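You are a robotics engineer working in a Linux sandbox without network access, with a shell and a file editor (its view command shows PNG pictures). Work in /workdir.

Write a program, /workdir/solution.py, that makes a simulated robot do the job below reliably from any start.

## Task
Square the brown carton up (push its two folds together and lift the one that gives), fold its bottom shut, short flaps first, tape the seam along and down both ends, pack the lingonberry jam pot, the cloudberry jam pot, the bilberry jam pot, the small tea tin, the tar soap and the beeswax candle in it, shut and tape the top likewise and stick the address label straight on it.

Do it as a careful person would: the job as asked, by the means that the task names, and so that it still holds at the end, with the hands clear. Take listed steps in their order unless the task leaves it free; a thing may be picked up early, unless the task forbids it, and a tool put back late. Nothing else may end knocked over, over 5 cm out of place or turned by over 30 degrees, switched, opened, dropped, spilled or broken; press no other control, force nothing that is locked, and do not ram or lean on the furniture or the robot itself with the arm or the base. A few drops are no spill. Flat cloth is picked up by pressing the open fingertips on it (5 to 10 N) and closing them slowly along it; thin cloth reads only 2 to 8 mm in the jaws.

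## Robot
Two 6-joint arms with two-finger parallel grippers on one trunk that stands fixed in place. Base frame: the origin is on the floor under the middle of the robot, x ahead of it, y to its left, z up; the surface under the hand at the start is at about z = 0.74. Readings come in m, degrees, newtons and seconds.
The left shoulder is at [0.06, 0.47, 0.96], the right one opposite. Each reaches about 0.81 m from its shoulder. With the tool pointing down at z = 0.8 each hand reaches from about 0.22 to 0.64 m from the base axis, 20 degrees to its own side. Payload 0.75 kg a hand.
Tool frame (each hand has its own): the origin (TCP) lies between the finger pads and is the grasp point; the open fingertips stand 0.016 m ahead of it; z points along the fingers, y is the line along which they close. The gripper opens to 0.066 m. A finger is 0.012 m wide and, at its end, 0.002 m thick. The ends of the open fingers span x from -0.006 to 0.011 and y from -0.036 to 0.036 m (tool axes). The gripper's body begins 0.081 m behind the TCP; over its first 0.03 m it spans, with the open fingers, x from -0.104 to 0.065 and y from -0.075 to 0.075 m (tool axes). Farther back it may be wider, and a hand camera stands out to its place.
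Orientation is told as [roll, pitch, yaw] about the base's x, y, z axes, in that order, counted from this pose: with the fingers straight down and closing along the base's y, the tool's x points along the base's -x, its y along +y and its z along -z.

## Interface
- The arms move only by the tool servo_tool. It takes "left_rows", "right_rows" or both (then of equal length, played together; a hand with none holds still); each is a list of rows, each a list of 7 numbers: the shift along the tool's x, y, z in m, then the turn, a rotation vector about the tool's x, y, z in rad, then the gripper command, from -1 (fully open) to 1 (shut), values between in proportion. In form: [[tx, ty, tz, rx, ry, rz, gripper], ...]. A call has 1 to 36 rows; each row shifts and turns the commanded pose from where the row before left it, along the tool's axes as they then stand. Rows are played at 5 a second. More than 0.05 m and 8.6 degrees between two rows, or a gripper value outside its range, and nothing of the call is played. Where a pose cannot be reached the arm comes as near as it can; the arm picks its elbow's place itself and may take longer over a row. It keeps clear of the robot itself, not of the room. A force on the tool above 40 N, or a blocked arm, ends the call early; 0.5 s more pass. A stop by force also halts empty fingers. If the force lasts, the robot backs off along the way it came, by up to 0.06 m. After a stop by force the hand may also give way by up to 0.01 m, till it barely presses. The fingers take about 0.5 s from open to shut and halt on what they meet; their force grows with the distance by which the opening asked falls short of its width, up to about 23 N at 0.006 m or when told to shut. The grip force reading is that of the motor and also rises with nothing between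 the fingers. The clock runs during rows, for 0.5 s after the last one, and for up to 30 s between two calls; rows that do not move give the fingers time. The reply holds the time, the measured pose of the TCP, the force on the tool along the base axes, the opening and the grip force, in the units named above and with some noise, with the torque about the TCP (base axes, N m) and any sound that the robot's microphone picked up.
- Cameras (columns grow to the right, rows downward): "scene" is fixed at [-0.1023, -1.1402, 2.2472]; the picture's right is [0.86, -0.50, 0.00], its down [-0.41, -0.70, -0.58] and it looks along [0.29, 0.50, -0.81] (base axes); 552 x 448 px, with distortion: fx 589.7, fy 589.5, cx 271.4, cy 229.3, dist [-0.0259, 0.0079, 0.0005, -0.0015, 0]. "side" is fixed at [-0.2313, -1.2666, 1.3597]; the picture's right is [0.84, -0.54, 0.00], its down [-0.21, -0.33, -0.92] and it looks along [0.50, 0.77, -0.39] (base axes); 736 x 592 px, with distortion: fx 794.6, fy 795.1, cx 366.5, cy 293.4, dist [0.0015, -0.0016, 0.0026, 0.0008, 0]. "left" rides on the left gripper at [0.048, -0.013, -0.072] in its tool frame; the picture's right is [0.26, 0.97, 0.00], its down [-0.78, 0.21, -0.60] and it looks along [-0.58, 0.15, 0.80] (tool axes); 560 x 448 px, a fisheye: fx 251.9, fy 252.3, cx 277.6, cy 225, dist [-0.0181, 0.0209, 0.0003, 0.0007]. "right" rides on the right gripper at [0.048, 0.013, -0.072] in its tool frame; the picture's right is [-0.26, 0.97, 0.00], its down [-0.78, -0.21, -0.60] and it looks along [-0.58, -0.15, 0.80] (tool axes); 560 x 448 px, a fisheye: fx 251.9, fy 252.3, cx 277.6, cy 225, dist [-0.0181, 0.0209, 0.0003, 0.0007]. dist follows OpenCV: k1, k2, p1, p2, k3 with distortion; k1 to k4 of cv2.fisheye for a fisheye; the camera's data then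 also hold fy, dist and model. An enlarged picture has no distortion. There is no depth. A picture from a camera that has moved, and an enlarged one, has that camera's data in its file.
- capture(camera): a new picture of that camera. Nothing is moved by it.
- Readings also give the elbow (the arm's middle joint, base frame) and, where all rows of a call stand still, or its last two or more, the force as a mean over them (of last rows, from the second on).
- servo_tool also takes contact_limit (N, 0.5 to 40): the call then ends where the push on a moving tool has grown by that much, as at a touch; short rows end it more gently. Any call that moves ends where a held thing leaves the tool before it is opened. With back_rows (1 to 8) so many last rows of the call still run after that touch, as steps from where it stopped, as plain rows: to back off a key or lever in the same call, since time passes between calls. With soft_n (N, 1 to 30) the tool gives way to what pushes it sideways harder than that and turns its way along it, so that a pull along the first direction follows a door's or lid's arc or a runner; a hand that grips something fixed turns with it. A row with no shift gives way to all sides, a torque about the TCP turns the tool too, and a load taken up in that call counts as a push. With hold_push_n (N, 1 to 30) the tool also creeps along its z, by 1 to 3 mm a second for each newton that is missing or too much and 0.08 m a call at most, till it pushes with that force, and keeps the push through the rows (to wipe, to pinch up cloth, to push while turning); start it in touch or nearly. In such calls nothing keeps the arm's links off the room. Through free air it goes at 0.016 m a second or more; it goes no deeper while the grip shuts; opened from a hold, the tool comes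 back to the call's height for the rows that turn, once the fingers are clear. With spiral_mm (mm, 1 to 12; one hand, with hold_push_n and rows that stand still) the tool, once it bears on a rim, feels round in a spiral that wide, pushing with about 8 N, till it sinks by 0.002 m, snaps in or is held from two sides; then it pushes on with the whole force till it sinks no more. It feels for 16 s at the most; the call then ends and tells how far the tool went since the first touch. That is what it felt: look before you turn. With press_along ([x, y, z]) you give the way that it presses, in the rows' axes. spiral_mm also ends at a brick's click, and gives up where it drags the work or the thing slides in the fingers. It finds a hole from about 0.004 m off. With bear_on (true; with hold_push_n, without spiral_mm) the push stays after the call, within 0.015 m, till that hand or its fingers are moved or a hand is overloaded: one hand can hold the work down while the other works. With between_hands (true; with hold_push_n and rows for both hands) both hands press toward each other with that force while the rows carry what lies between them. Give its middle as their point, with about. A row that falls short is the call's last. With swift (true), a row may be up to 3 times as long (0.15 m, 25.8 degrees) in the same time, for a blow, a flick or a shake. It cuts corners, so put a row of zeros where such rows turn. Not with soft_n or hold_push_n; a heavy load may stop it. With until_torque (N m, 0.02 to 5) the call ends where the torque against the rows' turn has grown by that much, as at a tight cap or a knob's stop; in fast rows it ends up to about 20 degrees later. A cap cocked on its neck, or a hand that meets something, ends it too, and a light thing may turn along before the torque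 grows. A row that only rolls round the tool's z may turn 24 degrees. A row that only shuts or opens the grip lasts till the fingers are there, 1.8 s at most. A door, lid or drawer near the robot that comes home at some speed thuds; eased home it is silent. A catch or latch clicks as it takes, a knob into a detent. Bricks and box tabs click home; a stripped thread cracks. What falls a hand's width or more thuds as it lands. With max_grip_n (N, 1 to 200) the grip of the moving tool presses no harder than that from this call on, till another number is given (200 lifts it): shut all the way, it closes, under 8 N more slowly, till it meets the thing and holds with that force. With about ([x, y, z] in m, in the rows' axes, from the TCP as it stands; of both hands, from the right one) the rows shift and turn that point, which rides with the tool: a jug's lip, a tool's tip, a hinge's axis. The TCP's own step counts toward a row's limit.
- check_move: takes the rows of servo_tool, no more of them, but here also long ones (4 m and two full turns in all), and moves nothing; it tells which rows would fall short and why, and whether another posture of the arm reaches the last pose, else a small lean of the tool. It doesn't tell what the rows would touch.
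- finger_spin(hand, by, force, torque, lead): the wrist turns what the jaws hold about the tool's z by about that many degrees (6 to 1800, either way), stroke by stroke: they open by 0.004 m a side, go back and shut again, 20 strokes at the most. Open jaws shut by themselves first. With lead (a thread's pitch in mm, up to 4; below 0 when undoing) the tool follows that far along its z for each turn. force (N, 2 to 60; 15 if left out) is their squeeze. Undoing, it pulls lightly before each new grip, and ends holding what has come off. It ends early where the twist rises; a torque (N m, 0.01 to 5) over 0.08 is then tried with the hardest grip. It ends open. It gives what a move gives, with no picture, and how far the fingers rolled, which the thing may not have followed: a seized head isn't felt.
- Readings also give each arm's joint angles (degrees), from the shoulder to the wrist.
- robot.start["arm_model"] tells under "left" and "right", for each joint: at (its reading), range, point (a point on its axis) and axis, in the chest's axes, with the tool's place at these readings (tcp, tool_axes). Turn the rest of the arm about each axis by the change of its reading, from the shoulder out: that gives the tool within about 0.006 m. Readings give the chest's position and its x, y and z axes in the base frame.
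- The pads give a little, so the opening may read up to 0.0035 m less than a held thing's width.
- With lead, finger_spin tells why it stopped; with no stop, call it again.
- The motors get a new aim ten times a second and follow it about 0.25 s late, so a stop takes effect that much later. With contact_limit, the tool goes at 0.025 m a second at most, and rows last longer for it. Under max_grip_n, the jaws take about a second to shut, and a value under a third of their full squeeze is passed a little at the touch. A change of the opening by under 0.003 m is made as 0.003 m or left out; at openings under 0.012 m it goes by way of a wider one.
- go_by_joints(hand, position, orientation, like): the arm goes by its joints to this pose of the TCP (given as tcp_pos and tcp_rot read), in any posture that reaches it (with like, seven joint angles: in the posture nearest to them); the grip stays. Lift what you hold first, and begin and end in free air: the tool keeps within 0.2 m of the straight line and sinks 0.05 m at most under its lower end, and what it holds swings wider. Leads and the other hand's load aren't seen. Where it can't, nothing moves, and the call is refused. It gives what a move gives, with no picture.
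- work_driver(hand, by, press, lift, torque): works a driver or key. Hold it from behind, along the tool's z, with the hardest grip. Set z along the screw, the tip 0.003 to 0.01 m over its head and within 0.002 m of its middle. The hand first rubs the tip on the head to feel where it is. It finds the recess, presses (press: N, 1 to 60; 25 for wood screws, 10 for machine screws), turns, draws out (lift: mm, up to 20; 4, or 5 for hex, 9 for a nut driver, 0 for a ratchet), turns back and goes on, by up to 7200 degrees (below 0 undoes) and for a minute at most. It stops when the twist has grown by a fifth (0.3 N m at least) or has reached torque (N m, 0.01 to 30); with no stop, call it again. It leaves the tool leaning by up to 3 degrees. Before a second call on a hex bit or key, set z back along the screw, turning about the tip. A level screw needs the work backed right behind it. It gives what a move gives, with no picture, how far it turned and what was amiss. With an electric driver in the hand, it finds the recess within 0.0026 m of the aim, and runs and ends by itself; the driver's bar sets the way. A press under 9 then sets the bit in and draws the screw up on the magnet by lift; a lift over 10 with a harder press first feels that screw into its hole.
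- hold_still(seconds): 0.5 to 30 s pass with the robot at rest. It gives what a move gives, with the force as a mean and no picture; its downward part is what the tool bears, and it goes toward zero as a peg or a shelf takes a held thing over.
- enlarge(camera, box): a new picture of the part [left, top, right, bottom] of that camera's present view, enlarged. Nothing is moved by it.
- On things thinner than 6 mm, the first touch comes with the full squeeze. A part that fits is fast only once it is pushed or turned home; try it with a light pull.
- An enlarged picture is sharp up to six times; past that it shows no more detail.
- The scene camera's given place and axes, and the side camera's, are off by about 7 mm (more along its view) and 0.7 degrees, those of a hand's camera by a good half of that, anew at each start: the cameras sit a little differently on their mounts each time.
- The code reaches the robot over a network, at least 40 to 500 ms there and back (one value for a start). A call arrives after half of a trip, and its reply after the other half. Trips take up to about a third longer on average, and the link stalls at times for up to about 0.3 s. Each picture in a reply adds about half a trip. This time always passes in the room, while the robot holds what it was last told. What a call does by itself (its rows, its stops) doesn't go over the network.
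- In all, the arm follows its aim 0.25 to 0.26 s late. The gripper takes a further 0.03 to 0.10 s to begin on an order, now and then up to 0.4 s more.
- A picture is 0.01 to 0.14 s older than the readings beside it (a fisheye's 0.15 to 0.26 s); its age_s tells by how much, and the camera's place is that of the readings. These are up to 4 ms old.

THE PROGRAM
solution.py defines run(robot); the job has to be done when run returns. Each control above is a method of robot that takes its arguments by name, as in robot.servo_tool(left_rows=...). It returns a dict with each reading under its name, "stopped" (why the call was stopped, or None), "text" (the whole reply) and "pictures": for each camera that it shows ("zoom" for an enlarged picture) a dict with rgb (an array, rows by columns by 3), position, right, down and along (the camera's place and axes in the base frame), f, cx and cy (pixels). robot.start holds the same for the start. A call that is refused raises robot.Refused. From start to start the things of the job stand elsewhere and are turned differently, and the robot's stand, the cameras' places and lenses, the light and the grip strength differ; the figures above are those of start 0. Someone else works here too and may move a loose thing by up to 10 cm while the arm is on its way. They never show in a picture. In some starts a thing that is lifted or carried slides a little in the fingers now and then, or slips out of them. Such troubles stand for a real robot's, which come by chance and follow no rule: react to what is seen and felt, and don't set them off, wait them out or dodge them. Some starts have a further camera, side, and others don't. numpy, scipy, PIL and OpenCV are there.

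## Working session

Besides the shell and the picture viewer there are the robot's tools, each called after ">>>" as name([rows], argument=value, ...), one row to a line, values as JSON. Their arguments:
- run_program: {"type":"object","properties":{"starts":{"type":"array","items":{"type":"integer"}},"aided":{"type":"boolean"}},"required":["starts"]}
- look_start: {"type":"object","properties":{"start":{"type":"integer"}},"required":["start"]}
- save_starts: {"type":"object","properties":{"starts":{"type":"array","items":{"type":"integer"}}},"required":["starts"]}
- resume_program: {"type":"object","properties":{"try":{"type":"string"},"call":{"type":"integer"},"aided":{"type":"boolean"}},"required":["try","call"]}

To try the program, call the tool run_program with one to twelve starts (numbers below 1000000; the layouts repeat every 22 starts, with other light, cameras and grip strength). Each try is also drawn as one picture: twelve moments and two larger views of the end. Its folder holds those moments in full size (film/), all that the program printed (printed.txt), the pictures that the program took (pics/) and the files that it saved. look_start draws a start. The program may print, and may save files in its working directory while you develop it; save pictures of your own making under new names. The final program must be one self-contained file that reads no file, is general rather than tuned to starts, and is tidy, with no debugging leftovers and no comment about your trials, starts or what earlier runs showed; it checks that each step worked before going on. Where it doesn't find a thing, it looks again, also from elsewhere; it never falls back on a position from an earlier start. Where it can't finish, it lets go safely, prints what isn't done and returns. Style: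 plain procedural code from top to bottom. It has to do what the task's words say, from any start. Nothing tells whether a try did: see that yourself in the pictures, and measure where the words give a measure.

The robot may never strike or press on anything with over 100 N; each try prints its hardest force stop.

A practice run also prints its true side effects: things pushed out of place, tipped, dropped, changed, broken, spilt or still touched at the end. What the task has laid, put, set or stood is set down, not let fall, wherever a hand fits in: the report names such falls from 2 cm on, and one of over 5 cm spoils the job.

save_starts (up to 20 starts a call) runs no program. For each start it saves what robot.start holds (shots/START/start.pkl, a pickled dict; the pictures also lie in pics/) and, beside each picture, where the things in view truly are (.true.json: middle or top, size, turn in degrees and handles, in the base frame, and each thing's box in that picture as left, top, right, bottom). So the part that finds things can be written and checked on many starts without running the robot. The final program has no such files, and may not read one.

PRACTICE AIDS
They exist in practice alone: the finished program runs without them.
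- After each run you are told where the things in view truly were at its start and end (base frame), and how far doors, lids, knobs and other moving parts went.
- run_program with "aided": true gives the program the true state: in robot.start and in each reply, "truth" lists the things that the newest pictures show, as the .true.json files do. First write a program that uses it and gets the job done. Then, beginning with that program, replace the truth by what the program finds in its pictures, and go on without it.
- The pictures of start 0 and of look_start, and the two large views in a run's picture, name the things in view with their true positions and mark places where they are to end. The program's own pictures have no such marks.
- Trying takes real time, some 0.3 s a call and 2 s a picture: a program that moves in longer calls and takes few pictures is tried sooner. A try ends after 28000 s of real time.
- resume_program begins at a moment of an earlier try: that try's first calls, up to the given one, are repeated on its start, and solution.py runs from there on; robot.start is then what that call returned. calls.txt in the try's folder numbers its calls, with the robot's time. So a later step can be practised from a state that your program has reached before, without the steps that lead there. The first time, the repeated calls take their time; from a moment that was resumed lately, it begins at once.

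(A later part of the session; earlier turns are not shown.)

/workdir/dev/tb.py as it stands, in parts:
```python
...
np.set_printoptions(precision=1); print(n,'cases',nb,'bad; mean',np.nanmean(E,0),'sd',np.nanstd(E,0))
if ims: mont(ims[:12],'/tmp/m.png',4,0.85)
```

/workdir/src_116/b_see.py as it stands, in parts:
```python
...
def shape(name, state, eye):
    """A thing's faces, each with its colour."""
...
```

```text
truly, at the start (base frame, m): brown carton middle [0.496, -0.14, 0.742], turned -109.0 degrees; lingonberry jam pot middle [0.539, 0.046, 0.771], turned 123.0 degrees; brown carton inside top [0.456, -0.126, 0.818], turned -109.0 degrees; cloudberry jam pot middle [0.525, 0.288, 0.771], turned 69.0 degrees; bilberry jam pot middle [0.454, 0.052, 0.771], turned -130.0 degrees; small tea tin middle [0.648, 0.26, 0.774], turned -132.0 degrees; tar soap middle [0.534, 0.144, 0.753], turned 32.0 degrees; beeswax candle middle [0.381, 0.239, 0.769], turned 56.0 degrees; address label middle [0.655, 0.13, 0.815], turned -90.0 degrees; brown carton left bottom flap middle [0.428, -0.085, 0.748], turned to 0.0 degrees (shut 90.0, open 0.0); brown carton front bottom flap middle [0.415, -0.112, 0.742], turned to 0.0 degrees (shut 90.0, open 0.0); brown carton back bottom flap middle [0.365, -0.253, 0.751], turned to 0.0 degrees (shut 90.0, open 0.0); brown carton right bottom flap middle [0.359, -0.283, 0.744], turned to -0.0 degrees (shut 90.0, open 0.0); brown carton left wall middle [0.506, -0.112, 0.748], turned to 2.0 degrees (shut 90.0, open 0.0); brown carton back wall middle [0.447, -0.282, 0.751], turned to 178.0 degrees (shut 90.0, open 0.0); brown carton right wall middle [0.437, -0.31, 0.744], turned to 2.0 degrees (shut 90.0, open 0.0)
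truly, at the end (base frame, m): brown carton middle [0.405, -0.024, 0.79], turned -6.0 degrees; lingonberry jam pot middle [0.461, -0.136, 0.779], turned -19.0 degrees; brown carton inside top [0.397, -0.101, 0.748], turned -6.0 degrees; cloudberry jam pot middle [0.329, -0.125, 0.779], turned -105.0 degrees; bilberry jam pot middle [0.467, -0.073, 0.779], turned 29.0 degrees; small tea tin middle [0.324, -0.06, 0.781], turned -91.0 degrees; tar soap middle [0.398, -0.067, 0.765], turned -96.0 degrees; beeswax candle middle [0.396, -0.133, 0.772], turned -23.0 degrees; address label middle [0.401, -0.095, 0.84], turned -95.0 degrees; red tape gun middle [0.557, -0.564, 0.769], turned 31.0 degrees; brown carton back wall middle [0.396, -0.178, 0.79], turned to 92.5 degrees (shut 90.0, open 0.0); brown carton back top flap middle [0.4, -0.14, 0.838], turned to 90.2 degrees (shut 90.0, open 0.0); brown carton right top flap middle [0.469, -0.11, 0.834], turned to 89.9 degrees (shut 90.0, open 0.0); brown carton left top flap middle [0.332, -0.092, 0.834], turned to 89.9 degrees (shut 90.0, open 0.0); brown carton front top flap middle [0.401, -0.062, 0.838], turned to 89.7 degrees (shut 90.0, open 0.0)
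truly, parts that move: brown carton left bottom flap turns from 90 (shut) to 0 (open) degrees: 0 at the start, 0 to 105.9 on the way, 89.7 at the end; brown carton front bottom flap turns from 90 (shut) to 0 (open) degrees: 0 at the start, -0.5 to 90.3 on the way, 90 at the end; brown carton back bottom flap turns from 90 (shut) to 0 (open) degrees: 0 at the start, -4.1 to 90.3 on the way, 90 at the end; brown carton right bottom flap turns from 90 (shut) to 0 (open) degrees: -0 at the start, -0.1 to 110.2 on the way, 89.7 at the end; brown carton left wall turns from 90 (shut) to 0 (open) degrees: 2 at the start, 2 to 99.7 on the way, 87.5 at the end; brown carton back wall turns from 90 (shut) to 0 (open) degrees: 178 at the start, 45 to 178 on the way, 92.5 at the end; brown carton right wall turns from 90 (shut) to 0 (open) degrees: 2 at the start, 2 to 135 on the way, 87.5 at the end; brown carton right top flap turns from 90 (shut) to 0 (open) degrees: -0 at the start, -0.1 to 104.5 on the way, 89.9 at the end

start 123: the program ran to its end; ended at 1633 s after 818 calls; force stops 0; side effects: none; picture: runs/116_start123/film.png
truly, at the start (base frame, m): brown carton middle [0.45, -0.375, 0.742], turned -90.0 degrees; lingonberry jam pot middle [0.498, -0.055, 0.771], turned 158.0 degrees; brown carton inside top [0.408, -0.375, 0.818], turned -90.0 degrees; cloudberry jam pot middle [0.388, 0.056, 0.771], turned -103.0 degrees; bilberry jam pot middle [0.495, 0.042, 0.771], turned -72.0 degrees; small tea tin middle [0.546, -0.231, 0.774], turned -142.0 degrees; tar soap middle [0.39, -0.226, 0.753], turned 114.0 degrees; beeswax candle middle [0.315, 0.055, 0.769], turned 166.0 degrees; address label middle [0.605, -0.12, 0.815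], turned -90.0 degrees; brown carton front bottom flap middle [0.364, -0.375, 0.742], turned to 0.0 degrees (shut 90.0, open 0.0); brown carton back bottom flap middle [0.363, -0.525, 0.751], turned to 0.0 degrees (shut 90.0, open 0.0); brown carton left bottom flap middle [0.367, -0.345, 0.748], turned to 0.0 degrees (shut 90.0, open 0.0); brown carton right bottom flap middle [0.367, -0.555, 0.744], turned to -0.0 degrees (shut 90.0, open 0.0); brown carton left wall middle [0.45, -0.345, 0.748], turned to 2.0 degrees (shut 90.0, open 0.0); brown carton back wall middle [0.45, -0.525, 0.751], turned to 178.0 degrees (shut 90.0, open 0.0); brown carton right wall middle [0.45, -0.555, 0.744], turned to 2.0 degrees (shut 90.0, open 0.0)
truly, at the end (base frame, m): brown carton middle [0.37, -0.189, 0.79], turned 1.0 degrees; lingonberry jam pot middle [0.437, -0.297, 0.779], turned -10.0 degrees; brown carton inside top [0.371, -0.266, 0.748], turned 1.0 degrees; cloudberry jam pot middle [0.304, -0.3, 0.779], turned -135.0 degrees; bilberry jam pot middle [0.447, -0.232, 0.779], turned -40.0 degrees; small tea tin middle [0.293, -0.232, 0.781], turned -118.0 degrees; tar soap middle [0.375, -0.233, 0.756], turned -90.0 degrees; beeswax candle middle [0.375, -0.297, 0.772], turned 143.0 degrees; address label middle [0.374, -0.264, 0.84], turned -89.0 degrees; brown carton back top flap middle [0.378, -0.304, 0.838], turned to 90.3 degrees (shut 90.0, open 0.0); brown carton back wall middle [0.379, -0.342, 0.79], turned to 92.5 degrees (shut 90.0, open 0.0); brown carton left top flap middle [0.306, -0.265, 0.834], turned to 90.0 degrees (shut 90.0, open 0.0); brown carton right top flap middle [0.443, -0.266, 0.834], turned to 90.0 degrees (shut 90.0, open 0.0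); brown carton front top flap middle [0.371, -0.227, 0.838], turned to 90.3 degrees (shut 90.0, open 0.0); brown carton left wall middle [0.268, -0.267, 0.79], turned to 87.4 degrees (shut 90.0, open 0.0); brown carton back bottom flap middle [0.378, -0.304, 0.742], turned to 90.0 degrees (shut 90.0, open 0.0)
truly, parts that move: brown carton front bottom flap turns from 90 (shut) to 0 (open) degrees: 0 at the start, -0.7 to 90.3 on the way, 90 at the end; brown carton back bottom flap turns from 90 (shut) to 0 (open) degrees: 0 at the start, -4.7 to 90.3 on the way, 90 at the end; brown carton left bottom flap turns from 90 (shut) to 0 (open) degrees: 0 at the start, 0 to 108.4 on the way, 89.7 at the end; brown carton right bottom flap turns from 90 (shut) to 0 (open) degrees: -0 at the start, -0 to 111.7 on the way, 89.7 at the end; brown carton left wall turns from 90 (shut) to 0 (open) degrees: 2 at the start, 2 to 101.9 on the way, 87.4 at the end; brown carton back wall turns from 90 (shut) to 0 (open) degrees: 178 at the start, 45 to 178 on the way, 92.5 at the end; brown carton right wall turns from 90 (shut) to 0 (open) degrees: 2 at the start, 2 to 135 on the way, 87.5 at the end; brown carton back top flap turns from 90 (shut) to 0 (open) degrees: 0 at the start, -6.8 to 90.3 on the way, 90.3 at the end

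start 124: the program ran to its end; ended at 1703 s after 868 calls; force stops 0; side effects: none; picture: runs/116_start124/film.png
truly, at the start (base frame, m): brown carton middle [0.492, -0.179, 0.742], turned -90.0 degrees; lingonberry jam pot middle [0.463, 0.011, 0.771], turned -120.0 degrees; brown carton inside top [0.45, -0.179, 0.818], turned -90.0 degrees; cloudberry jam pot middle [0.335, 0.017, 0.771], turned -67.0 degrees; bilberry jam pot middle [0.496, 0.105, 0.771], turned -87.0 degrees; small tea tin middle [0.567, -0.004, 0.774], turned 1.0 degrees; tar soap middle [0.554, 0.266, 0.753], turned -61.0 degrees; beeswax candle middle [0.388, 0.128, 0.769], turned 46.0 degrees; address label middle [0.616, 0.113, 0.815], turned -100.0 degrees; brown carton front bottom flap middle [0.406, -0.178, 0.742], turned to 0.0 degrees (shut 90.0, open 0.0); brown carton left bottom flap middle [0.41, -0.148, 0.748], turned to 0.0 degrees (shut 90.0, open 0.0); brown carton back bottom flap middle [0.405, -0.328, 0.751], turned to 0.0 degrees (shut 90.0, open 0.0); brown carton right bottom flap middle [0.409, -0.359, 0.744], turned to -0.0 degrees (shut 90.0, open 0.0); brown carton left wall middle [0.493, -0.149, 0.748], turned to 2.0 degrees (shut 90.0, open 0.0); brown carton back wall middle [0.491, -0.329, 0.751], turned to 178.0 degrees (shut 90.0, open 0.0); brown carton right wall middle [0.491, -0.359, 0.744], turned to 2.0 degrees (shut 90.0, open 0.0)
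truly, at the end (base frame, m): brown carton middle [0.387, -0.035, 0.79], turned -6.0 degrees; lingonberry jam pot middle [0.443, -0.151, 0.779], turned -72.0 degrees; cloudberry jam pot middle [0.309, -0.135, 0.779], turned 124.0 degrees; bilberry jam pot middle [0.448, -0.084, 0.779], turned -2.0 degrees; small tea tin middle [0.306, -0.068, 0.781], turned 116.0 degrees; tar soap middle [0.379, -0.078, 0.756], turned -96.0 degrees; beeswax candle middle [0.375, -0.142, 0.772], turned -5.0 degrees; address label middle [0.385, -0.106, 0.84], turned -96.0 degrees; red tape gun middle [0.509, -0.594, 0.769], turned 18.0 degrees; brown carton back top flap middle [0.381, -0.15, 0.838], turned to 90.3 degrees (shut 90.0, open 0.0); brown carton back wall middle [0.377, -0.188, 0.79], turned to 92.5 degrees (shut 90.0, open 0.0); brown carton right top flap middle [0.45, -0.12, 0.834], turned to 89.9 degrees (shut 90.0, open 0.0); brown carton left top flap middle [0.314, -0.103, 0.834], turned to 89.9 degrees (shut 90.0, open 0.0); brown carton front top flap middle [0.383, -0.073, 0.838], turned to 90.0 degrees (shut 90.0, open 0.0); brown carton back bottom flap middle [0.381, -0.15, 0.742], turned to 90.0 degrees (shut 90.0, open 0.0)
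truly, parts that move: brown carton front bottom flap turns from 90 (shut) to 0 (open) degrees: 0 at the start, -1.1 to 90.3 on the way, 90 at the end; brown carton left bottom flap turns from 90 (shut) to 0 (open) degrees: 0 at the start, -0.1 to 110.6 on the way, 89.7 at the end; brown carton back bottom flap turns from 90 (shut) to 0 (open) degrees: 0 at the start, -6 to 90.3 on the way, 90 at the end; brown carton right bottom flap turns from 90 (shut) to 0 (open) degrees: -0 at the start, -0.2 to 112.3 on the way, 89.7 at the end; brown carton left wall turns from 90 (shut) to 0 (open) degrees: 2 at the start, 2 to 101.1 on the way, 87.5 at the end; brown carton back wall turns from 90 (shut) to 0 (open) degrees: 178 at the start, 45 to 178 on the way, 92.5 at the end; brown carton right wall turns from 90 (shut) to 0 (open) degrees: 2 at the start, 2 to 135 on the way, 87.5 at the end; brown carton right top flap turns from 90 (shut) to 0 (open) degrees: -0 at the start, -0.1 to 105 on the way, 89.9 at the end

start 125: the program ran to its end; ended at 1468 s after 747 calls; force stops 0; side effects: none; picture: runs/116_start125/film.png
truly, at the start (base frame, m): brown carton middle [0.46, -0.398, 0.742], turned -76.0 degrees; lingonberry jam pot middle [0.336, 0.102, 0.771], turned -24.0 degrees; brown carton inside top [0.42, -0.408, 0.818], turned -76.0 degrees; cloudberry jam pot middle [0.353, -0.197, 0.771], turned 112.0 degrees; bilberry jam pot middle [0.471, -0.103, 0.771], turned 125.0 degrees; small tea tin middle [0.298, -0.278, 0.774], turned 174.0 degrees; tar soap middle [0.531, 0.018, 0.753], turned -58.0 degrees; beeswax candle middle [0.339, -0.004, 0.769], turned -132.0 degrees; address label middle [0.65, -0.12, 0.815],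 turned -102.0 degrees; brown carton left bottom flap middle [0.373, -0.388, 0.748], turned to 0.0 degrees (shut 90.0, open 0.0); brown carton front bottom flap middle [0.377, -0.418, 0.742], turned to 0.0 degrees (shut 90.0, open 0.0); brown carton back bottom flap middle [0.412, -0.564, 0.751], turned to 0.0 degrees (shut 90.0, open 0.0); brown carton left wall middle [0.453, -0.369, 0.748], turned to 2.0 degrees (shut 90.0, open 0.0); brown carton right bottom flap middle [0.423, -0.592, 0.744], turned to -0.0 degrees (shut 90.0, open 0.0); brown carton back wall middle [0.496, -0.544, 0.751], turned to 178.0 degrees (shut 90.0, open 0.0); brown carton right wall middle [0.503, -0.573, 0.744], turned to 2.0 degrees (shut 90.0, open 0.0)
truly, at the end (base frame, m): brown carton middle [0.363, -0.187, 0.79], turned 1.0 degrees; lingonberry jam pot middle [0.437, -0.293, 0.779], turned 178.0 degrees; brown carton inside top [0.364, -0.264, 0.748], turned 1.0 degrees; cloudberry jam pot middle [0.299, -0.293, 0.779], turned -145.0 degrees; bilberry jam pot middle [0.436, -0.232, 0.779], turned -27.0 degrees; small tea tin middle [0.292, -0.234, 0.781], turned -27.0 degrees; tar soap middle [0.365, -0.228, 0.756], turned -89.0 degrees; beeswax candle middle [0.369, -0.3, 0.772], turned -118.0 degrees; address label middle [0.367, -0.266, 0.84], turned -90.0 degrees; brown carton back top flap middle [0.371, -0.302, 0.838], turned to 90.3 degrees (shut 90.0, open 0.0); brown carton back wall middle [0.372, -0.34, 0.79], turned to 92.5 degrees (shut 90.0, open 0.0); brown carton left top flap middle [0.299, -0.263, 0.834], turned to 90.0 degrees (shut 90.0, open 0.0); brown carton right top flap middle [0.436, -0.264, 0.834], turned to 90.0 degrees (shut 90.0, open 0.0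); brown carton front top flap middle [0.364, -0.225, 0.838], turned to 90.2 degrees (shut 90.0, open 0.0); brown carton left wall middle [0.261, -0.265, 0.79], turned to 87.5 degrees (shut 90.0, open 0.0); brown carton back bottom flap middle [0.371, -0.302, 0.742], turned to 90.0 degrees (shut 90.0, open 0.0)
truly, parts that move: brown carton left bottom flap turns from 90 (shut) to 0 (open) degrees: 0 at the start, 0 to 104.5 on the way, 89.7 at the end; brown carton front bottom flap turns from 90 (shut) to 0 (open) degrees: 0 at the start, -0.9 to 90.3 on the way, 90 at the end; brown carton back bottom flap turns from 90 (shut) to 0 (open) degrees: 0 at the start, -4.2 to 90.3 on the way, 90 at the end; brown carton left wall turns from 90 (shut) to 0 (open) degrees: 2 at the start, 2 to 100 on the way, 87.5 at the end; brown carton right bottom flap turns from 90 (shut) to 0 (open) degrees: -0 at the start, -0 to 109.2 on the way, 89.7 at the end; brown carton back wall turns from 90 (shut) to 0 (open) degrees: 178 at the start, 45 to 178 on the way, 92.5 at the end; brown carton right wall turns from 90 (shut) to 0 (open) degrees: 2 at the start, 2 to 135 on the way, 87.5 at the end; brown carton right top flap turns from 90 (shut) to 0 (open) degrees: -0 at the start, -0 to 101.6 on the way, 90 at the end

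start 126: the program ran to its end; ended at 1428 s after 742 calls; force stops 0; side effects: none; picture: runs/116_start126/film.png
truly, at the start (base frame, m): brown carton middle [0.506, -0.279, 0.742], turned -82.0 degrees; lingonberry jam pot middle [0.635, -0.071, 0.771], turned -163.0 degrees; brown carton inside top [0.464, -0.285, 0.818], turned -82.0 degrees; cloudberry jam pot middle [0.554, 0.18, 0.771], turned -22.0 degrees; bilberry jam pot middle [0.41, 0.236, 0.771], turned 92.0 degrees; small tea tin middle [0.388, -0.095, 0.774], turned -105.0 degrees; tar soap middle [0.426, 0.106, 0.753], turned 177.0 degrees; beeswax candle middle [0.508, 0.078, 0.769], turned 49.0 degrees; address label middle [0.626, 0.045, 0.815], turned -81.0 degrees; brown carton left bottom flap middle [0.42, -0.26, 0.748], turned to 0.0 degrees (shut 90.0, open 0.0); brown carton front bottom flap middle [0.42, -0.291, 0.742], turned to 0.0 degrees (shut 90.0, open 0.0); label feeder middle [0.652, 0.049, 0.777], turned -81.0 degrees; brown carton left wall middle [0.501, -0.249, 0.748], turned to 2.0 degrees (shut 90.0, open 0.0); brown carton back bottom flap middle [0.441, -0.439, 0.751], turned to 0.0 degrees (shut 90.0, open 0.0); brown carton left top flap middle [0.583, -0.238, 0.748], turned to 0.0 degrees (shut 90.0, open 0.0); brown carton front top flap middle [0.591, -0.267, 0.742], turned to 0.0 degrees (shut 90.0, open 0.0)
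truly, at the end (base frame, m): brown carton middle [0.401, -0.023, 0.79], turned -8.0 degrees; lingonberry jam pot middle [0.454, -0.14, 0.779], turned 68.0 degrees; brown carton inside top [0.39, -0.099, 0.748], turned -8.0 degrees; cloudberry jam pot middle [0.319, -0.122, 0.779], turned 165.0 degrees; bilberry jam pot middle [0.462, -0.074, 0.779], turned -170.0 degrees; small tea tin middle [0.324, -0.055, 0.781], turned 108.0 degrees; tar soap middle [0.396, -0.066, 0.756], turned -98.0 degrees; beeswax candle middle [0.388, -0.133, 0.772], turned 55.0 degrees; address label middle [0.389, -0.102, 0.84], turned -98.0 degrees; brown carton back wall middle [0.386, -0.176, 0.79], turned to 92.5 degrees (shut 90.0, open 0.0); brown carton back top flap middle [0.391, -0.139, 0.838], turned to 90.3 degrees (shut 90.0, open 0.0); red tape gun middle [0.578, -0.639, 0.769], turned 3.0 degrees; brown carton right top flap middle [0.461, -0.111, 0.834], turned to 90.0 degrees (shut 90.0, open 0.0); brown carton front top flap middle [0.395, -0.061, 0.838], turned to 90.3 degrees (shut 90.0, open 0.0); brown carton left top flap middle [0.326, -0.089, 0.834], turned to 90.0 degrees (shut 90.0, open 0.0)
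truly, parts that move: brown carton left bottom flap turns from 90 (shut) to 0 (open) degrees: 0 at the start, 0 to 104.8 on the way, 89.7 at the end; brown carton front bottom flap turns from 90 (shut) to 0 (open) degrees: 0 at the start, 0 to 90.3 on the way, 90 at the end; brown carton left wall turns from 90 (shut) to 0 (open) degrees: 2 at the start, 2 to 99.3 on the way, 87.5 at the end; brown carton back bottom flap turns from 90 (shut) to 0 (open) degrees: 0 at the start, -4.8 to 90.3 on the way, 90 at the end; brown carton left top flap turns from 90 (shut) to 0 (open) degrees: 0 at the start, 0 to 106.7 on the way, 90 at the end; brown carton front top flap turns from 90 (shut) to 0 (open) degrees: 0 at the start, -7.2 to 90.3 on the way, 90.3 at the end; brown carton right bottom flap turns from 90 (shut) to 0 (open) degrees: -0 at the start, -0 to 108.9 on the way, 89.7 at the end; brown carton back wall turns from 90 (shut) to 0 (open) degrees: 178 at the start, 45 to 178 on the way, 92.5 at the end

start 127: the program ran to its end; ended at 1549 s after 754 calls; force stops 0; side effects: none; picture: runs/116_start127/film.png
truly, at the start (base frame, m): brown carton middle [0.408, -0.238, 0.742], turned -103.0 degrees; lingonberry jam pot middle [0.369, -0.001, 0.771], turned 155.0 degrees; brown carton inside top [0.367, -0.228, 0.818], turned -103.0 degrees; cloudberry jam pot middle [0.551, -0.059, 0.771], turned 153.0 degrees; bilberry jam pot middle [0.425, 0.15, 0.771], turned 55.0 degrees; small tea tin middle [0.273, 0.005, 0.774], turned -134.0 degrees; tar soap middle [0.459, 0.043, 0.753], turned 137.0 degrees; beeswax candle middle [0.427, 0.239, 0.769], turned -97.0 degrees; address label middle [0.565, 0.067, 0.815], turned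 -75.0 degrees; label feeder middle [0.59, 0.074, 0.777], turned -75.0 degrees; brown carton left bottom flap middle [0.334, -0.189, 0.748], turned to 0.0 degrees (shut 90.0, open 0.0); brown carton left wall middle [0.414, -0.208, 0.748], turned to 2.0 degrees (shut 90.0, open 0.0); brown carton front bottom flap middle [0.323, -0.218, 0.742], turned to 0.0 degrees (shut 90.0, open 0.0); brown carton back bottom flap middle [0.289, -0.364, 0.751], turned to 0.0 degrees (shut 90.0, open 0.0); brown carton back wall middle [0.373, -0.383, 0.751], turned to 178.0 degrees (shut 90.0, open 0.0); brown carton left top flap middle [0.495, -0.227, 0.748], turned to 0.0 degrees (shut 90.0, open 0.0)
truly, at the end (base frame, m): brown carton middle [0.381, -0.031, 0.79], turned -6.0 degrees; lingonberry jam pot middle [0.44, -0.146, 0.779], turned 165.0 degrees; brown carton inside top [0.373, -0.108, 0.748], turned -6.0 degrees; cloudberry jam pot middle [0.3, -0.133, 0.779], turned 103.0 degrees; bilberry jam pot middle [0.445, -0.085, 0.779], turned 77.0 degrees; small tea tin middle [0.301, -0.066, 0.781], turned 7.0 degrees; tar soap middle [0.375, -0.076, 0.756], turned 84.0 degrees; beeswax candle middle [0.369, -0.145, 0.772], turned 137.0 degrees; address label middle [0.372, -0.108, 0.84], turned -95.0 degrees; red tape gun middle [0.49, -0.654, 0.769], turned -2.0 degrees; brown carton back wall middle [0.372, -0.185, 0.79], turned to 92.5 degrees (shut 90.0, open 0.0); brown carton back top flap middle [0.376, -0.147, 0.838], turned to 90.3 degrees (shut 90.0, open 0.0); brown carton right top flap middle [0.445, -0.116, 0.834], turned to 90.0 degrees (shut 90.0, open 0.0); brown carton left top flap middle [0.308, -0.1, 0.834], turned to 90.0 degrees (shut 90.0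, open 0.0); label feeder middle [0.59, 0.074, 0.777], turned -75.0 degrees; brown carton front top flap middle [0.377, -0.069, 0.838], turned to 90.2 degrees (shut 90.0, open 0.0)
truly, parts that move: brown carton left bottom flap turns from 90 (shut) to 0 (open) degrees: 0 at the start, 0 to 107.7 on the way, 89.7 at the end; brown carton left wall turns from 90 (shut) to 0 (open) degrees: 2 at the start, 2 to 101.4 on the way, 87.5 at the end; brown carton front bottom flap turns from 90 (shut) to 0 (open) degrees: 0 at the start, -1.4 to 90.3 on the way, 90 at the end; brown carton back bottom flap turns from 90 (shut) to 0 (open) degrees: 0 at the start, -4.7 to 90.3 on the way, 90 at the end; brown carton back wall turns from 90 (shut) to 0 (open) degrees: 178 at the start, 45 to 178 on the way, 92.5 at the end; brown carton left top flap turns from 90 (shut) to 0 (open) degrees: 0 at the start, 0 to 108 on the way, 90 at the end; brown carton right wall turns from 90 (shut) to 0 (open) degrees: 2 at the start, 2 to 135 on the way, 87.5 at the end; brown carton right top flap turns from 90 (shut) to 0 (open) degrees: -0 at the start, -0 to 104.4 on the way, 90 at the end

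start 128: the program ran to its end; ended at 1632 s after 871 calls; force stops 0; side effects: none; picture: runs/116_start128/film.png
truly, at the start (base frame, m): brown carton middle [0.5, -0.125, 0.742], turned -90.0 degrees; lingonberry jam pot middle [0.42, 0.288, 0.771], turned 4.0 degrees; brown carton inside top [0.458, -0.125, 0.818], turned -90.0 degrees; cloudberry jam pot middle [0.563, 0.017, 0.771], turned -25.0 degrees; bilberry jam pot middle [0.456, 0.163, 0.771], turned 16.0 degrees; small tea tin middle [0.453, 0.034, 0.774], turned 106.0 degrees; tar soap middle [0.547, 0.107, 0.753], turned 64.0 degrees; beeswax candle middle [0.331, 0.109, 0.769], turned 136.0 degrees; address label middle [0.655, 0.13, 0.815], turned -90.0 degrees; brown carton left bottom flap middle [0.418, -0.095, 0.748], turned to 0.0 degrees (shut 90.0, open 0.0); brown carton front bottom flap middle [0.414, -0.125, 0.742], turned to 0.0 degrees (shut 90.0, open 0.0); brown carton back bottom flap middle [0.414, -0.275, 0.751], turned to 0.0 degrees (shut 90.0, open 0.0); label feeder middle [0.681, 0.13, 0.777], turned -90.0 degrees; brown carton left wall middle [0.5, -0.095, 0.748], turned to 2.0 degrees (shut 90.0, open 0.0); brown carton right bottom flap middle [0.417, -0.305, 0.744], turned to -0.0 degrees (shut 90.0, open 0.0); brown carton back wall middle [0.5, -0.275, 0.751], turned to 178.0 degrees (shut 90.0, open 0.0)
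truly, at the end (base frame, m): brown carton middle [0.406, -0.021, 0.79], turned -7.0 degrees; lingonberry jam pot middle [0.464, -0.135, 0.779], turned -135.0 degrees; brown carton inside top [0.397, -0.097, 0.748], turned -7.0 degrees; cloudberry jam pot middle [0.322, -0.125, 0.779], turned -91.0 degrees; bilberry jam pot middle [0.468, -0.071, 0.779], turned 60.0 degrees; small tea tin middle [0.324, -0.05, 0.781], turned -136.0 degrees; tar soap middle [0.397, -0.064, 0.756], turned 82.0 degrees; beeswax candle middle [0.393, -0.129, 0.772], turned 114.0 degrees; address label middle [0.397, -0.096, 0.84], turned -97.0 degrees; red tape gun middle [0.526, -0.549, 0.769], turned 17.0 degrees; brown carton back wall middle [0.394, -0.174, 0.79], turned to 92.5 degrees (shut 90.0, open 0.0); brown carton back top flap middle [0.399, -0.136, 0.838], turned to 90.3 degrees (shut 90.0, open 0.0); brown carton front top flap middle [0.401, -0.059, 0.838], turned to 90.2 degrees (shut 90.0, open 0.0); brown carton right top flap middle [0.468, -0.107, 0.834], turned to 90.0 degrees (shut 90.0, open 0.0); brown carton left top flap middle [0.332, -0.088, 0.834], turned to 90.0 degrees (shut 90.0, open 0.0)
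truly, parts that move: brown carton left bottom flap turns from 90 (shut) to 0 (open) degrees: 0 at the start, 0 to 105.1 on the way, 89.7 at the end; brown carton front bottom flap turns from 90 (shut) to 0 (open) degrees: 0 at the start, -1.9 to 90.3 on the way, 90 at the end; brown carton back bottom flap turns from 90 (shut) to 0 (open) degrees: 0 at the start, -6.1 to 90.3 on the way, 90 at the end; brown carton left wall turns from 90 (shut) to 0 (open) degrees: 2 at the start, 2 to 98.3 on the way, 87.5 at the end; brown carton right bottom flap turns from 90 (shut) to 0 (open) degrees: -0 at the start, -0.1 to 109.9 on the way, 89.7 at the end; brown carton back wall turns from 90 (shut) to 0 (open) degrees: 178 at the start, 45 to 178 on the way, 92.5 at the end; brown carton right wall turns from 90 (shut) to 0 (open) degrees: 2 at the start, 2 to 135 on the way, 87.5 at the end; brown carton right top flap turns from 90 (shut) to 0 (open) degrees: -0 at the start, -0 to 103.2 on the way, 90 at the end

start 129: the program ran to its end; ended at 1563 s after 799 calls; force stops 0; side effects: none; picture: runs/116_start129/film.png
truly, at the start (base frame, m): brown carton middle [0.529, -0.319, 0.742], turned -105.0 degrees; lingonberry jam pot middle [0.477, -0.13, 0.771], turned -88.0 degrees; brown carton inside top [0.489, -0.308, 0.818], turned -105.0 degrees; cloudberry jam pot middle [0.302, 0.094, 0.771], turned -23.0 degrees; bilberry jam pot middle [0.36, -0.067, 0.771], turned -125.0 degrees; small tea tin middle [0.446, 0.027, 0.774], turned 123.0 degrees; tar soap middle [0.271, -0.003, 0.753], turned 175.0 degrees; beeswax candle middle [0.581, 0.095, 0.769], turned 163.0 degrees; address label middle [0.573, -0.021, 0.815],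 turned -95.0 degrees; brown carton left bottom flap middle [0.458, -0.268, 0.748], turned to 0.0 degrees (shut 90.0, open 0.0); label feeder middle [0.599, -0.023, 0.777], turned -95.0 degrees; brown carton front bottom flap middle [0.446, -0.296, 0.742], turned to 0.0 degrees (shut 90.0, open 0.0); brown carton back bottom flap middle [0.407, -0.441, 0.751], turned to 0.0 degrees (shut 90.0, open 0.0); brown carton left wall middle [0.537, -0.29, 0.748], turned to 2.0 degrees (shut 90.0, open 0.0); brown carton right bottom flap middle [0.403, -0.471, 0.744], turned to -0.0 degrees (shut 90.0, open 0.0); brown carton back wall middle [0.49, -0.464, 0.751], turned to 178.0 degrees (shut 90.0, open 0.0)
truly, at the end (base frame, m): brown carton middle [0.382, -0.029, 0.79], turned -5.0 degrees; lingonberry jam pot middle [0.446, -0.142, 0.779], turned 116.0 degrees; cloudberry jam pot middle [0.308, -0.127, 0.779], turned 46.0 degrees; bilberry jam pot middle [0.454, -0.078, 0.779], turned 48.0 degrees; small tea tin middle [0.302, -0.059, 0.781], turned -50.0 degrees; tar soap middle [0.381, -0.072, 0.756], turned -95.0 degrees; beeswax candle middle [0.375, -0.137, 0.772], turned 37.0 degrees; address label middle [0.377, -0.103, 0.84], turned -95.0 degrees; brown carton back wall middle [0.375, -0.182, 0.79], turned to 92.5 degrees (shut 90.0, open 0.0); brown carton back top flap middle [0.378, -0.144, 0.838], turned to 90.3 degrees (shut 90.0, open 0.0); red tape gun middle [0.482, -0.72, 0.769], turned 1.0 degrees; brown carton right top flap middle [0.447, -0.113, 0.834], turned to 90.0 degrees (shut 90.0, open 0.0); brown carton left top flap middle [0.31, -0.098, 0.834], turned to 90.0 degrees (shut 90.0, open 0.0); brown carton front top flap middle [0.378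, -0.067, 0.838], turned to 90.3 degrees (shut 90.0, open 0.0)
truly, parts that move: brown carton left bottom flap turns from 90 (shut) to 0 (open) degrees: 0 at the start, 0 to 105.5 on the way, 89.7 at the end; brown carton front bottom flap turns from 90 (shut) to 0 (open) degrees: 0 at the start, -2.6 to 90.3 on the way, 90 at the end; brown carton back bottom flap turns from 90 (shut) to 0 (open) degrees: 0 at the start, -4.3 to 90.3 on the way, 90 at the end; brown carton left wall turns from 90 (shut) to 0 (open) degrees: 2 at the start, 2 to 135 on the way, 87.5 at the end; brown carton right bottom flap turns from 90 (shut) to 0 (open) degrees: -0 at the start, -0 to 109.1 on the way, 89.7 at the end; brown carton back wall turns from 90 (shut) to 0 (open) degrees: 178 at the start, 45 to 178 on the way, 92.5 at the end; brown carton back top flap turns from 90 (shut) to 0 (open) degrees: 0 at the start, -6.4 to 90.3 on the way, 90.3 at the end; brown carton right wall turns from 90 (shut) to 0 (open) degrees: 2 at the start, 2 to 90.4 on the way, 87.5 at the end

start 130: the program ran to its end; ended at 1530 s after 763 calls; force stops 0; side effects: none; picture: runs/116_start130/film.png
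truly, at the start (base frame, m): brown carton middle [0.413, -0.228, 0.742], turned -119.0 degrees; lingonberry jam pot middle [0.332, 0.113, 0.771], turned 7.0 degrees; brown carton inside top [0.377, -0.208, 0.818], turned -119.0 degrees; cloudberry jam pot middle [0.425, 0.057, 0.771], turned -114.0 degrees; bilberry jam pot middle [0.546, 0.125, 0.771], turned 156.0 degrees; small tea tin middle [0.304, 0.026, 0.774], turned -72.0 degrees; tar soap middle [0.426, 0.151, 0.753], turned 68.0 degrees; beeswax candle middle [0.438, -0.053, 0.769], turned -155.0 degrees; address label middle [0.558, -0.015, 0.815], turned -73.0 degrees; brown carton left bottom flap middle [0.356, -0.162, 0.748], turned to 0.0 degrees (shut 90.0, open 0.0); brown carton front bottom flap middle [0.338, -0.186, 0.742], turned to 0.0 degrees (shut 90.0, open 0.0); brown carton left wall middle [0.428, -0.202, 0.748], turned to 2.0 degrees (shut 90.0, open 0.0); brown carton back bottom flap middle [0.265, -0.317, 0.751], turned to 0.0 degrees (shut 90.0, open 0.0); label feeder middle [0.583, -0.007, 0.777], turned -73.0 degrees; brown carton back wall middle [0.34, -0.359, 0.751], turned to 178.0 degrees (shut 90.0, open 0.0); brown carton right bottom flap middle [0.254, -0.345, 0.744], turned to -0.0 degrees (shut 90.0, open 0.0)
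truly, at the end (base frame, m): brown carton middle [0.356, -0.191, 0.79], turned 1.0 degrees; lingonberry jam pot middle [0.42, -0.303, 0.779], turned -111.0 degrees; brown carton inside top [0.357, -0.268, 0.748], turned 1.0 degrees; cloudberry jam pot middle [0.289, -0.305, 0.779], turned 117.0 degrees; bilberry jam pot middle [0.424, -0.234, 0.779], turned -157.0 degrees; small tea tin middle [0.279, -0.235, 0.781], turned 123.0 degrees; tar soap middle [0.355, -0.238, 0.756], turned 91.0 degrees; beeswax candle middle [0.359, -0.303, 0.772], turned -50.0 degrees; address label middle [0.359, -0.269, 0.84], turned -90.0 degrees; brown carton back top flap middle [0.364, -0.307, 0.838], turned to 90.3 degrees (shut 90.0, open 0.0); brown carton back wall middle [0.365, -0.345, 0.79], turned to 92.5 degrees (shut 90.0, open 0.0); brown carton left top flap middle [0.291, -0.268, 0.834], turned to 90.0 degrees (shut 90.0, open 0.0); brown carton right top flap middle [0.429, -0.268, 0.834], turned to 90.0 degrees (shut 90.0, open 0.0); brown carton front top flap middle [0.356, -0.23, 0.838], turned to 90.2 degrees (shut 90.0, open 0.0); brown carton left wall middle [0.253, -0.27, 0.79], turned to 87.5 degrees (shut 90.0, open 0.0); brown carton right wall middle [0.467, -0.266, 0.79], turned to 87.5 degrees (shut 90.0, open 0.0)
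truly, parts that move: brown carton left bottom flap turns from 90 (shut) to 0 (open) degrees: 0 at the start, 0 to 108.5 on the way, 89.7 at the end; brown carton front bottom flap turns from 90 (shut) to 0 (open) degrees: 0 at the start, -0.6 to 90.3 on the way, 90 at the end; brown carton left wall turns from 90 (shut) to 0 (open) degrees: 2 at the start, 2 to 98.5 on the way, 87.5 at the end; brown carton back bottom flap turns from 90 (shut) to 0 (open) degrees: 0 at the start, -3.8 to 90.3 on the way, 90 at the end; brown carton back wall turns from 90 (shut) to 0 (open) degrees: 178 at the start, 45 to 178 on the way, 92.5 at the end; brown carton right bottom flap turns from 90 (shut) to 0 (open) degrees: -0 at the start, -0 to 110.7 on the way, 89.7 at the end; brown carton right top flap turns from 90 (shut) to 0 (open) degrees: -0 at the start, -0.1 to 105.5 on the way, 90 at the end; brown carton back top flap turns from 90 (shut) to 0 (open) degrees: 0 at the start, -6.5 to 90.3 on the way, 90.3 at the end
```

```bash
cd /workdir; ls runs/116_start120/film | tr '\n' ' '; ls runs/116_start120/ | grep -E "tape_seam.*png" | tr '\n' ' '; ls v | head -30 | tr '\n' ' '
```

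```text
00_0s.png 01_67s.png 02_108s.png 03_158s.png 04_229s.png 05_316s.png 06_498s.png 07_689s.png 08_906s.png 09_1060s.png 10_1238s.png 11_1404s.png p302_tape_seam_right.png p310_tape_seam_right.png p385_tape_seam_left.png p387_tape_seam_right.png p390_tape_seam_right.png p623_tape_seam_right.png p631_tape_seam_right.png p702_tape_seam_left.png p704_tape_seam_right.png p707_tape_seam_right.png a.png b.png d0.png d13.png d15.png d18.png d2.png d7.png m.png 
```

```bash
cd /workdir && python3 - <<'EOF'
import glob,cv2,os,json,numpy as np
def num(f): return int(os.path.basename(f).split('_')[0][1:])
rows=[]
for s in (115,120,121,122,123,124,125,126,127,128,129,130):
    d=f'runs/116_start{s}'; L=sorted(glob.glob(d+'/p*tape_seam_left.png'),key=num)
    a=[f for f in L if num(f)<560][-1]; b=L[-1]
    ims=[cv2.imread(f)[30:250,160:400] for f in (a,b)]
    e=cv2.imread(sorted(glob.glob(d+'/film/*.png'))[-1]); h,w=e.shape[:2]
    ims.append(cv2.resize(e[int(.45*h):int(.8*h),int(.38*w):int(.68*w)],(240,220),interpolation=cv2.INTER_CUBIC))
    im=np.hstack(ims); cv2.putText(im,str(s),(2,14),0,.5,(0,255,255),1); rows.append(im)
cv2.imwrite('/tmp/m.png',np.vstack([np.hstack(rows[i:i+2]) for i in range(0,12,2)]))
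EOF
```

```text
(no output)
```

View /tmp/m.png

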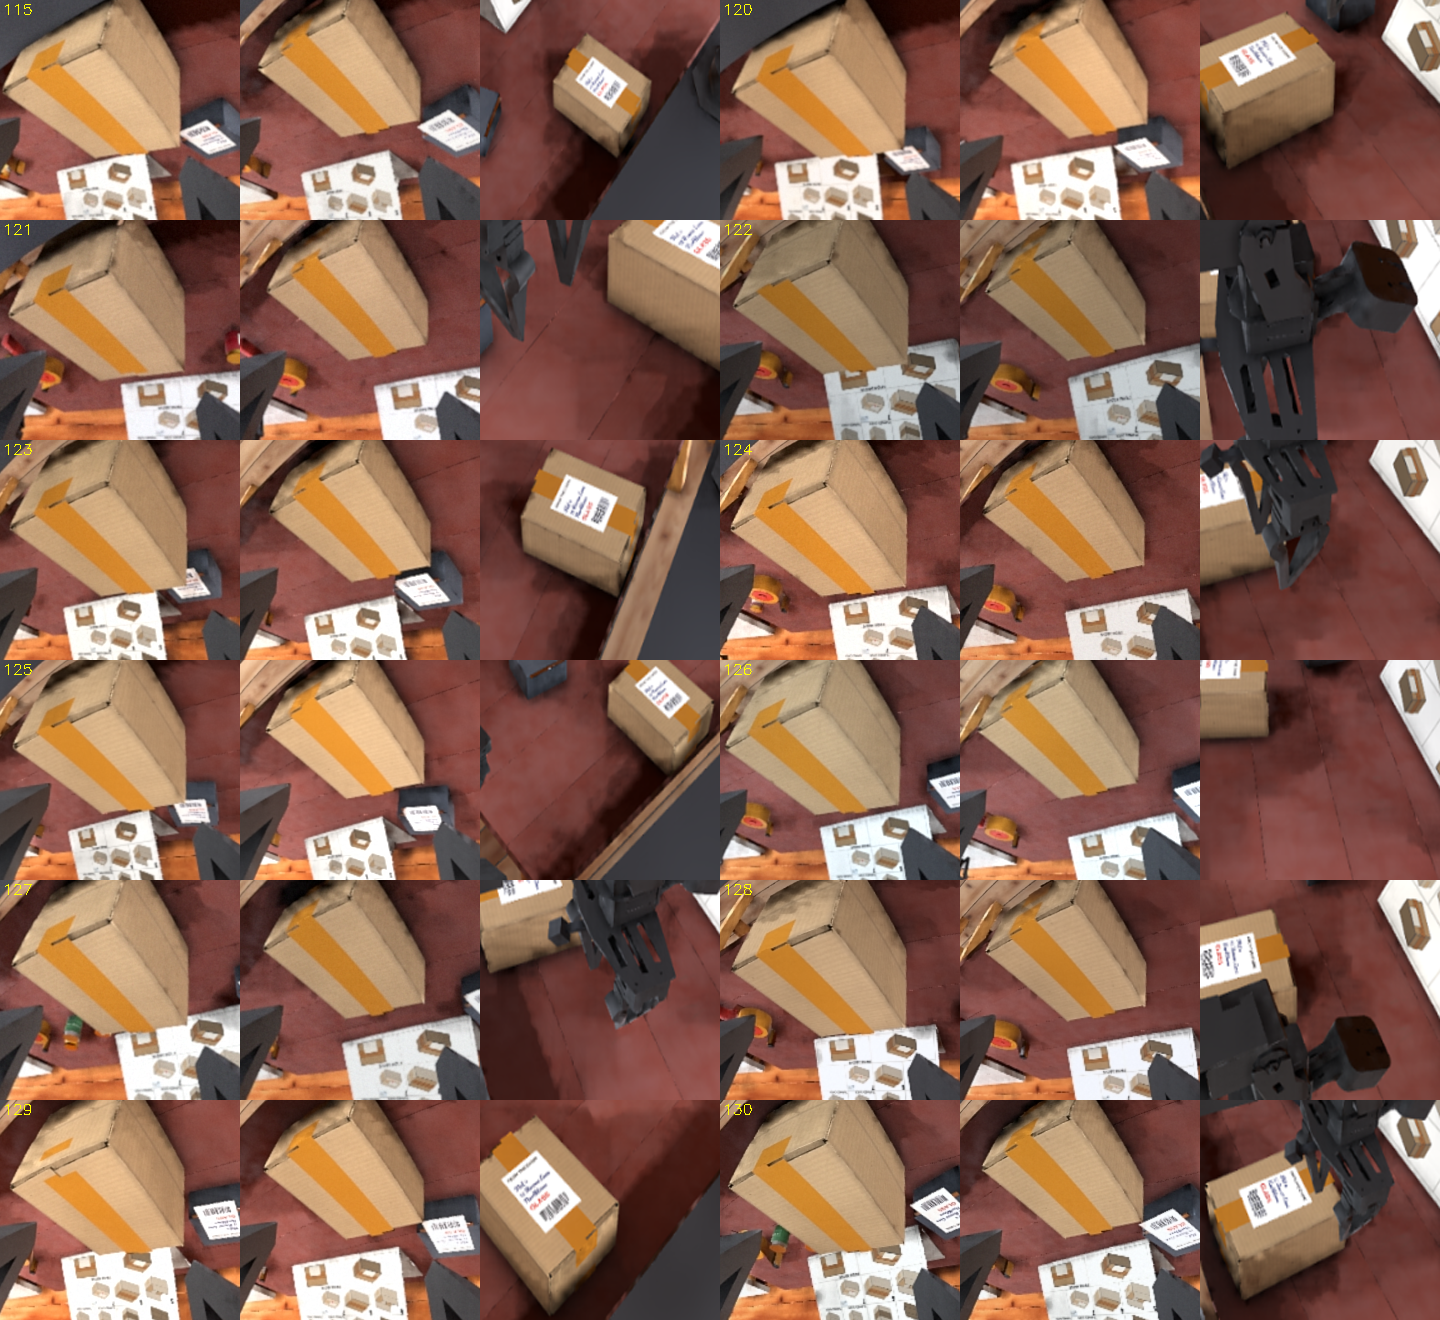

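```bash
cd /workdir && sed -n '/^def roller_pose/,/^def tape_wall/p' src/e_tape.py | grep -v "^$" | sed -n '1,200p' | awk '/^def (roller_pose|roller_place|ripped|settle_gun|press_on_wall)/{p=1;print;next} /^def /{p=0} p'; for s in 122 129; do echo "== $s"; sed -n '/==== *tape_seam/,/==== *turn_over/p' runs/116_start$s/log.txt | sed '/==== *turn_over/q' | sed -E 's/ +/ /g; s/ b \[[^]]*\]//; s/ j \[.*//; s/([ [-])0\./\1./g' | grep -B34 -A8 "^wall -1" | grep -v -E "settle_gun|let_up|move_hold|hold_lid|press_down" | cut -c1-120; done
```

```text
def roller_pose(along, across, up, lean):
    """The hand's pose that has the roller's middle at a place over the seam, with the gun leaning back by lean."""
    c, az = S['box']
    e, f = axes_of(az)
    x, y = sloping(e, lean - 90), sloping(e, lean)
    G = turn(e, S['cant']) @ np.c_[x, y, np.cross(x, y)]
    roller = c + along * e + across * f + (S['crease'] + 0.002 + up) * Z
    return roller + G @ (GUN_GRIP - GUN_ROLLER), G @ GUN_IN_HAND
def roller_place():
    """Where the readings put the roller: along the seam, left of it and over the lid."""
    (p, R), (c, az) = tool('right'), S['box']
    return (p + R @ GUN_IN_HAND.T @ (GUN_ROLLER - GUN_GRIP) - c - (S['crease'] + 0.002) * Z) @ turn(Z, az)
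def settle_gun(pose, times=2, speed=0.05):
    for _ in range(times):
        if go('right', pose, speed=speed, rate=20):
            trim('right')
def ripped():
    """How often tape was heard to come off the roll since the last asking."""
    count, S['heard'] = S['heard'].count('rip'), ''
    return count
def press_on_wall(side, left, up, lean, steps):
    """Push the roller against an end wall, left of the seam, and draw it to the right till the tape takes.
    The gun gives in the fingers, so the push goes on for some steps after the hand has begun to lag."""
    e, lags, touched = heading(S['box'][1]), [], 0
    settle_gun(roller_pose(side * (LONG + 0.036), left, up, lean))
    free_bias = S['bias']['right'].copy()
    peek_roller()
    ripped()
    for along in side * np.arange(LONG + 0.024, LONG - 0.05, -0.005):
        stopped = not go('right', roller_pose(along, left, up, lean), speed=0.03)
        if ripped():
            return True
        lags.append(side * (tool('right')[0] - S['aim']['right'][0]) @ e)
        touched += bool(touched or lags[-1] > min(lags) + 0.0035)
        if stopped or touched > steps or (not touched and side * along < LONG - 0.022):
            break
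        trim('right', free=e, gain=0.6)
    peek_roller()
    for across in left - 0.007 * np.arange(1, 7) if touched and not stopped else ():
        stopped = not go('right', roller_pose(along, across, up, lean), speed=0.03)
        if ripped():
            return True
        if stopped:
            break
    peek_roller()
    S['bias']['right'] = free_bias
    go('right', roller_pose(side * (LONG + 0.04), roller_place()[1], up, lean), speed=0.05)
    return False
== 122
[334] !! ['heard: rip']
 top at [-75. 38. 9.] 1
[335] !! ['heard: rip']
 top at [-88. 37. 9.] 1
 roller read [-88. 37. 9.]
[341] t678 tape_seam:2172 r p [ .267 -.078 1.154] e [ 3 2 -2] [0 0 0] F [8 9 1] gap 22
 roller read [-143. 51. -12.]
[345] t689 press_on_wall:2042 r p [ .092 -.048 1.027] e [-1 1 -5] [-1 0 0] F [-1 6 -5] gap 22
[346] t690 press_on_wall:2042 r p [ .098 -.048 1.026] e [ 0 1 -6] [-1 0 0] F [-4 11 -6] gap 22
[347] t691 press_on_wall:2042 r p [ .1 -.047 1.03 ] e [-3 2 -2] [0 0 0] F [-4 10 -5] gap 22
[348] t693 press_on_wall:2042 r p [ .102 -.048 1.032] e [-7 1 0] [0 0 1] F [-6 10 -4] gap 22
[349] t694 press_on_wall:2042 r p [ .103 -.049 1.033] e [-11 0 1] [0 0 1] F [-4 9 -4] gap 22
[350] t695 press_on_wall:2042 r p [ .104 -.048 1.034] e [-15 1 2] [0 0 1] F [-6 6 -4] gap 22
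[351] t696 press_on_wall:2042 r p [ .104 -.048 1.034] e [-19 2 2] [0 0 1] F [-10 8 -1] gap 22
[352] t698 press_on_wall:2042 r p [ .105 -.048 1.035] e [-23 1 3] [0 0 1] F [-11 5 -2] gap 22
[353] t699 press_on_wall:2042 r p [ .105 -.048 1.036] e [-28 1 4] [0 0 1] F [-12 6 3] gap 22
 roller read [-119. 55. -8.]
[354] t700 press_on_wall:2052 r p [ .106 -.053 1.038] e [-27 3 6] [1 0 1] F [-11 10 3] gap 22
[355] t702 press_on_wall:2052 r p [ .107 -.058 1.04 ] e [-26 5 7] [1 0 1] F [-11 10 5] gap 22
[356] t703 press_on_wall:2052 r p [ .108 -.066 1.041] e [-25 5 9] [1 0 2] F [-11 9 6] gap 22
[357] t705 press_on_wall:2052 r p [ .114 -.074 1.041] e [-19 4 9] [ 0 -2 2] F [-9 9 4] gap 22
[358] !! ['heard: rip']
[358] t706 press_on_wall:2052 r p [ .114 -.08 1.042] e [-19 4 10] [ 0 -2 1] F [-8 9 5] gap 22
 roller read [-105. 23. 4.]
wall -1 True 61 0
[359] t713 cut_tape:2132 r p [ .183 -.07 1.083] e [-1 -3 2] [ 0 0 -3] F [1 1 0] gap 22
cut low False
[360] t716 cut_tape:2135 r p [ .219 -.072 1.182] e [ 0 -5 -6] [-1 0 -3] F [ -4 -8 -12] gap 22
cut False
[361] t719 cut_tape:2139 r p [ .12 -.074 1.076] e [ 0 -4 2] [ 0 0 -3] F [1 1 0] gap 22
[362] !! ['heard: snap']
[362] t726 cut_tape:2132 r p [ .185 -.069 1.073] e [ 1 -3 -8] [-2 0 -3] F [ 3 11 -1] gap 22
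cut low True
== 129
 top at [-44. 25. 12.] 1
[345] !! ['heard: rip']
 top at [-53. 26. 12.] 1
 top at [-65. 27. 12.] 0
[347] !! ['heard: rip']
 top at [-78. 26. 11.] 1
[348] !! ['heard: rip']
 top at [-90. 26. 11.] 1
 roller read [-90. 26. 11.]
[354] t670 tape_seam:2172 r p [ .255 -.107 1.156] e [ 2 3 -1] [-1 1 0] F [7 8 1] gap 22
 roller read [-143. 40. -10.]
[358] t679 press_on_wall:2042 r p [ .088 -.063 1.025] e [ 0 1 -7] [-1 0 0] F [-4 6 -4] gap 22
[359] t681 press_on_wall:2042 r p [ .092 -.063 1.027] e [-1 1 -5] [-1 0 0] F [-4 10 -7] gap 22
[360] t682 press_on_wall:2042 r p [ .094 -.064 1.03 ] e [-4 1 -2] [0 0 0] F [-6 9 -5] gap 22
[361] t683 press_on_wall:2042 r p [ .098 -.065 1.031] e [-4 0 -1] [0 0 0] F [-4 10 -5] gap 21
[362] t684 press_on_wall:2042 r p [ .102 -.066 1.033] e [-5 0 1] [0 1 0] F [-6 10 -5] gap 22
[363] t685 press_on_wall:2042 r p [ .104 -.065 1.033] e [-9 1 1] [1 1 0] F [-8 10 -4] gap 22
[364] t686 press_on_wall:2042 r p [ .105 -.065 1.032] e [-12 2 0] [1 1 1] F [-8 7 -6] gap 22
[365] !! ['heard: snap, rip']
[365] t687 press_on_wall:2042 r p [ .107 -.065 1.032] e [-16 3 0] [1 1 0] F [-9 9 -6] gap 22
 roller read [-114. 42. -15.]
wall -1 True 61 0
[366] t694 cut_tape:2132 r p [ .172 -.057 1.079] e [ 1 2 -2] [-2 -2 0] F [ 3 11 -4] gap 22
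cut low False
[367] !! ['heard: snap']
[367] t697 cut_tape:2135 r p [ .205 -.061 1.187] e [-1 1 0] [-2 -2 0] F [ -3 -8 -12] gap 22
cut True
[369] t701 tape_seam:2178 l p [ .371 -.018 1.06 ] e [ 5 -1 10] [-1 0 0] F [ 8 -8 -1] gap 0
[370] t704 tape_seam:2179 r p [ .302 -.313 1.192] e [-1 2 4] [-1 -2 0] F [ -4 1 -10] gap 22
```

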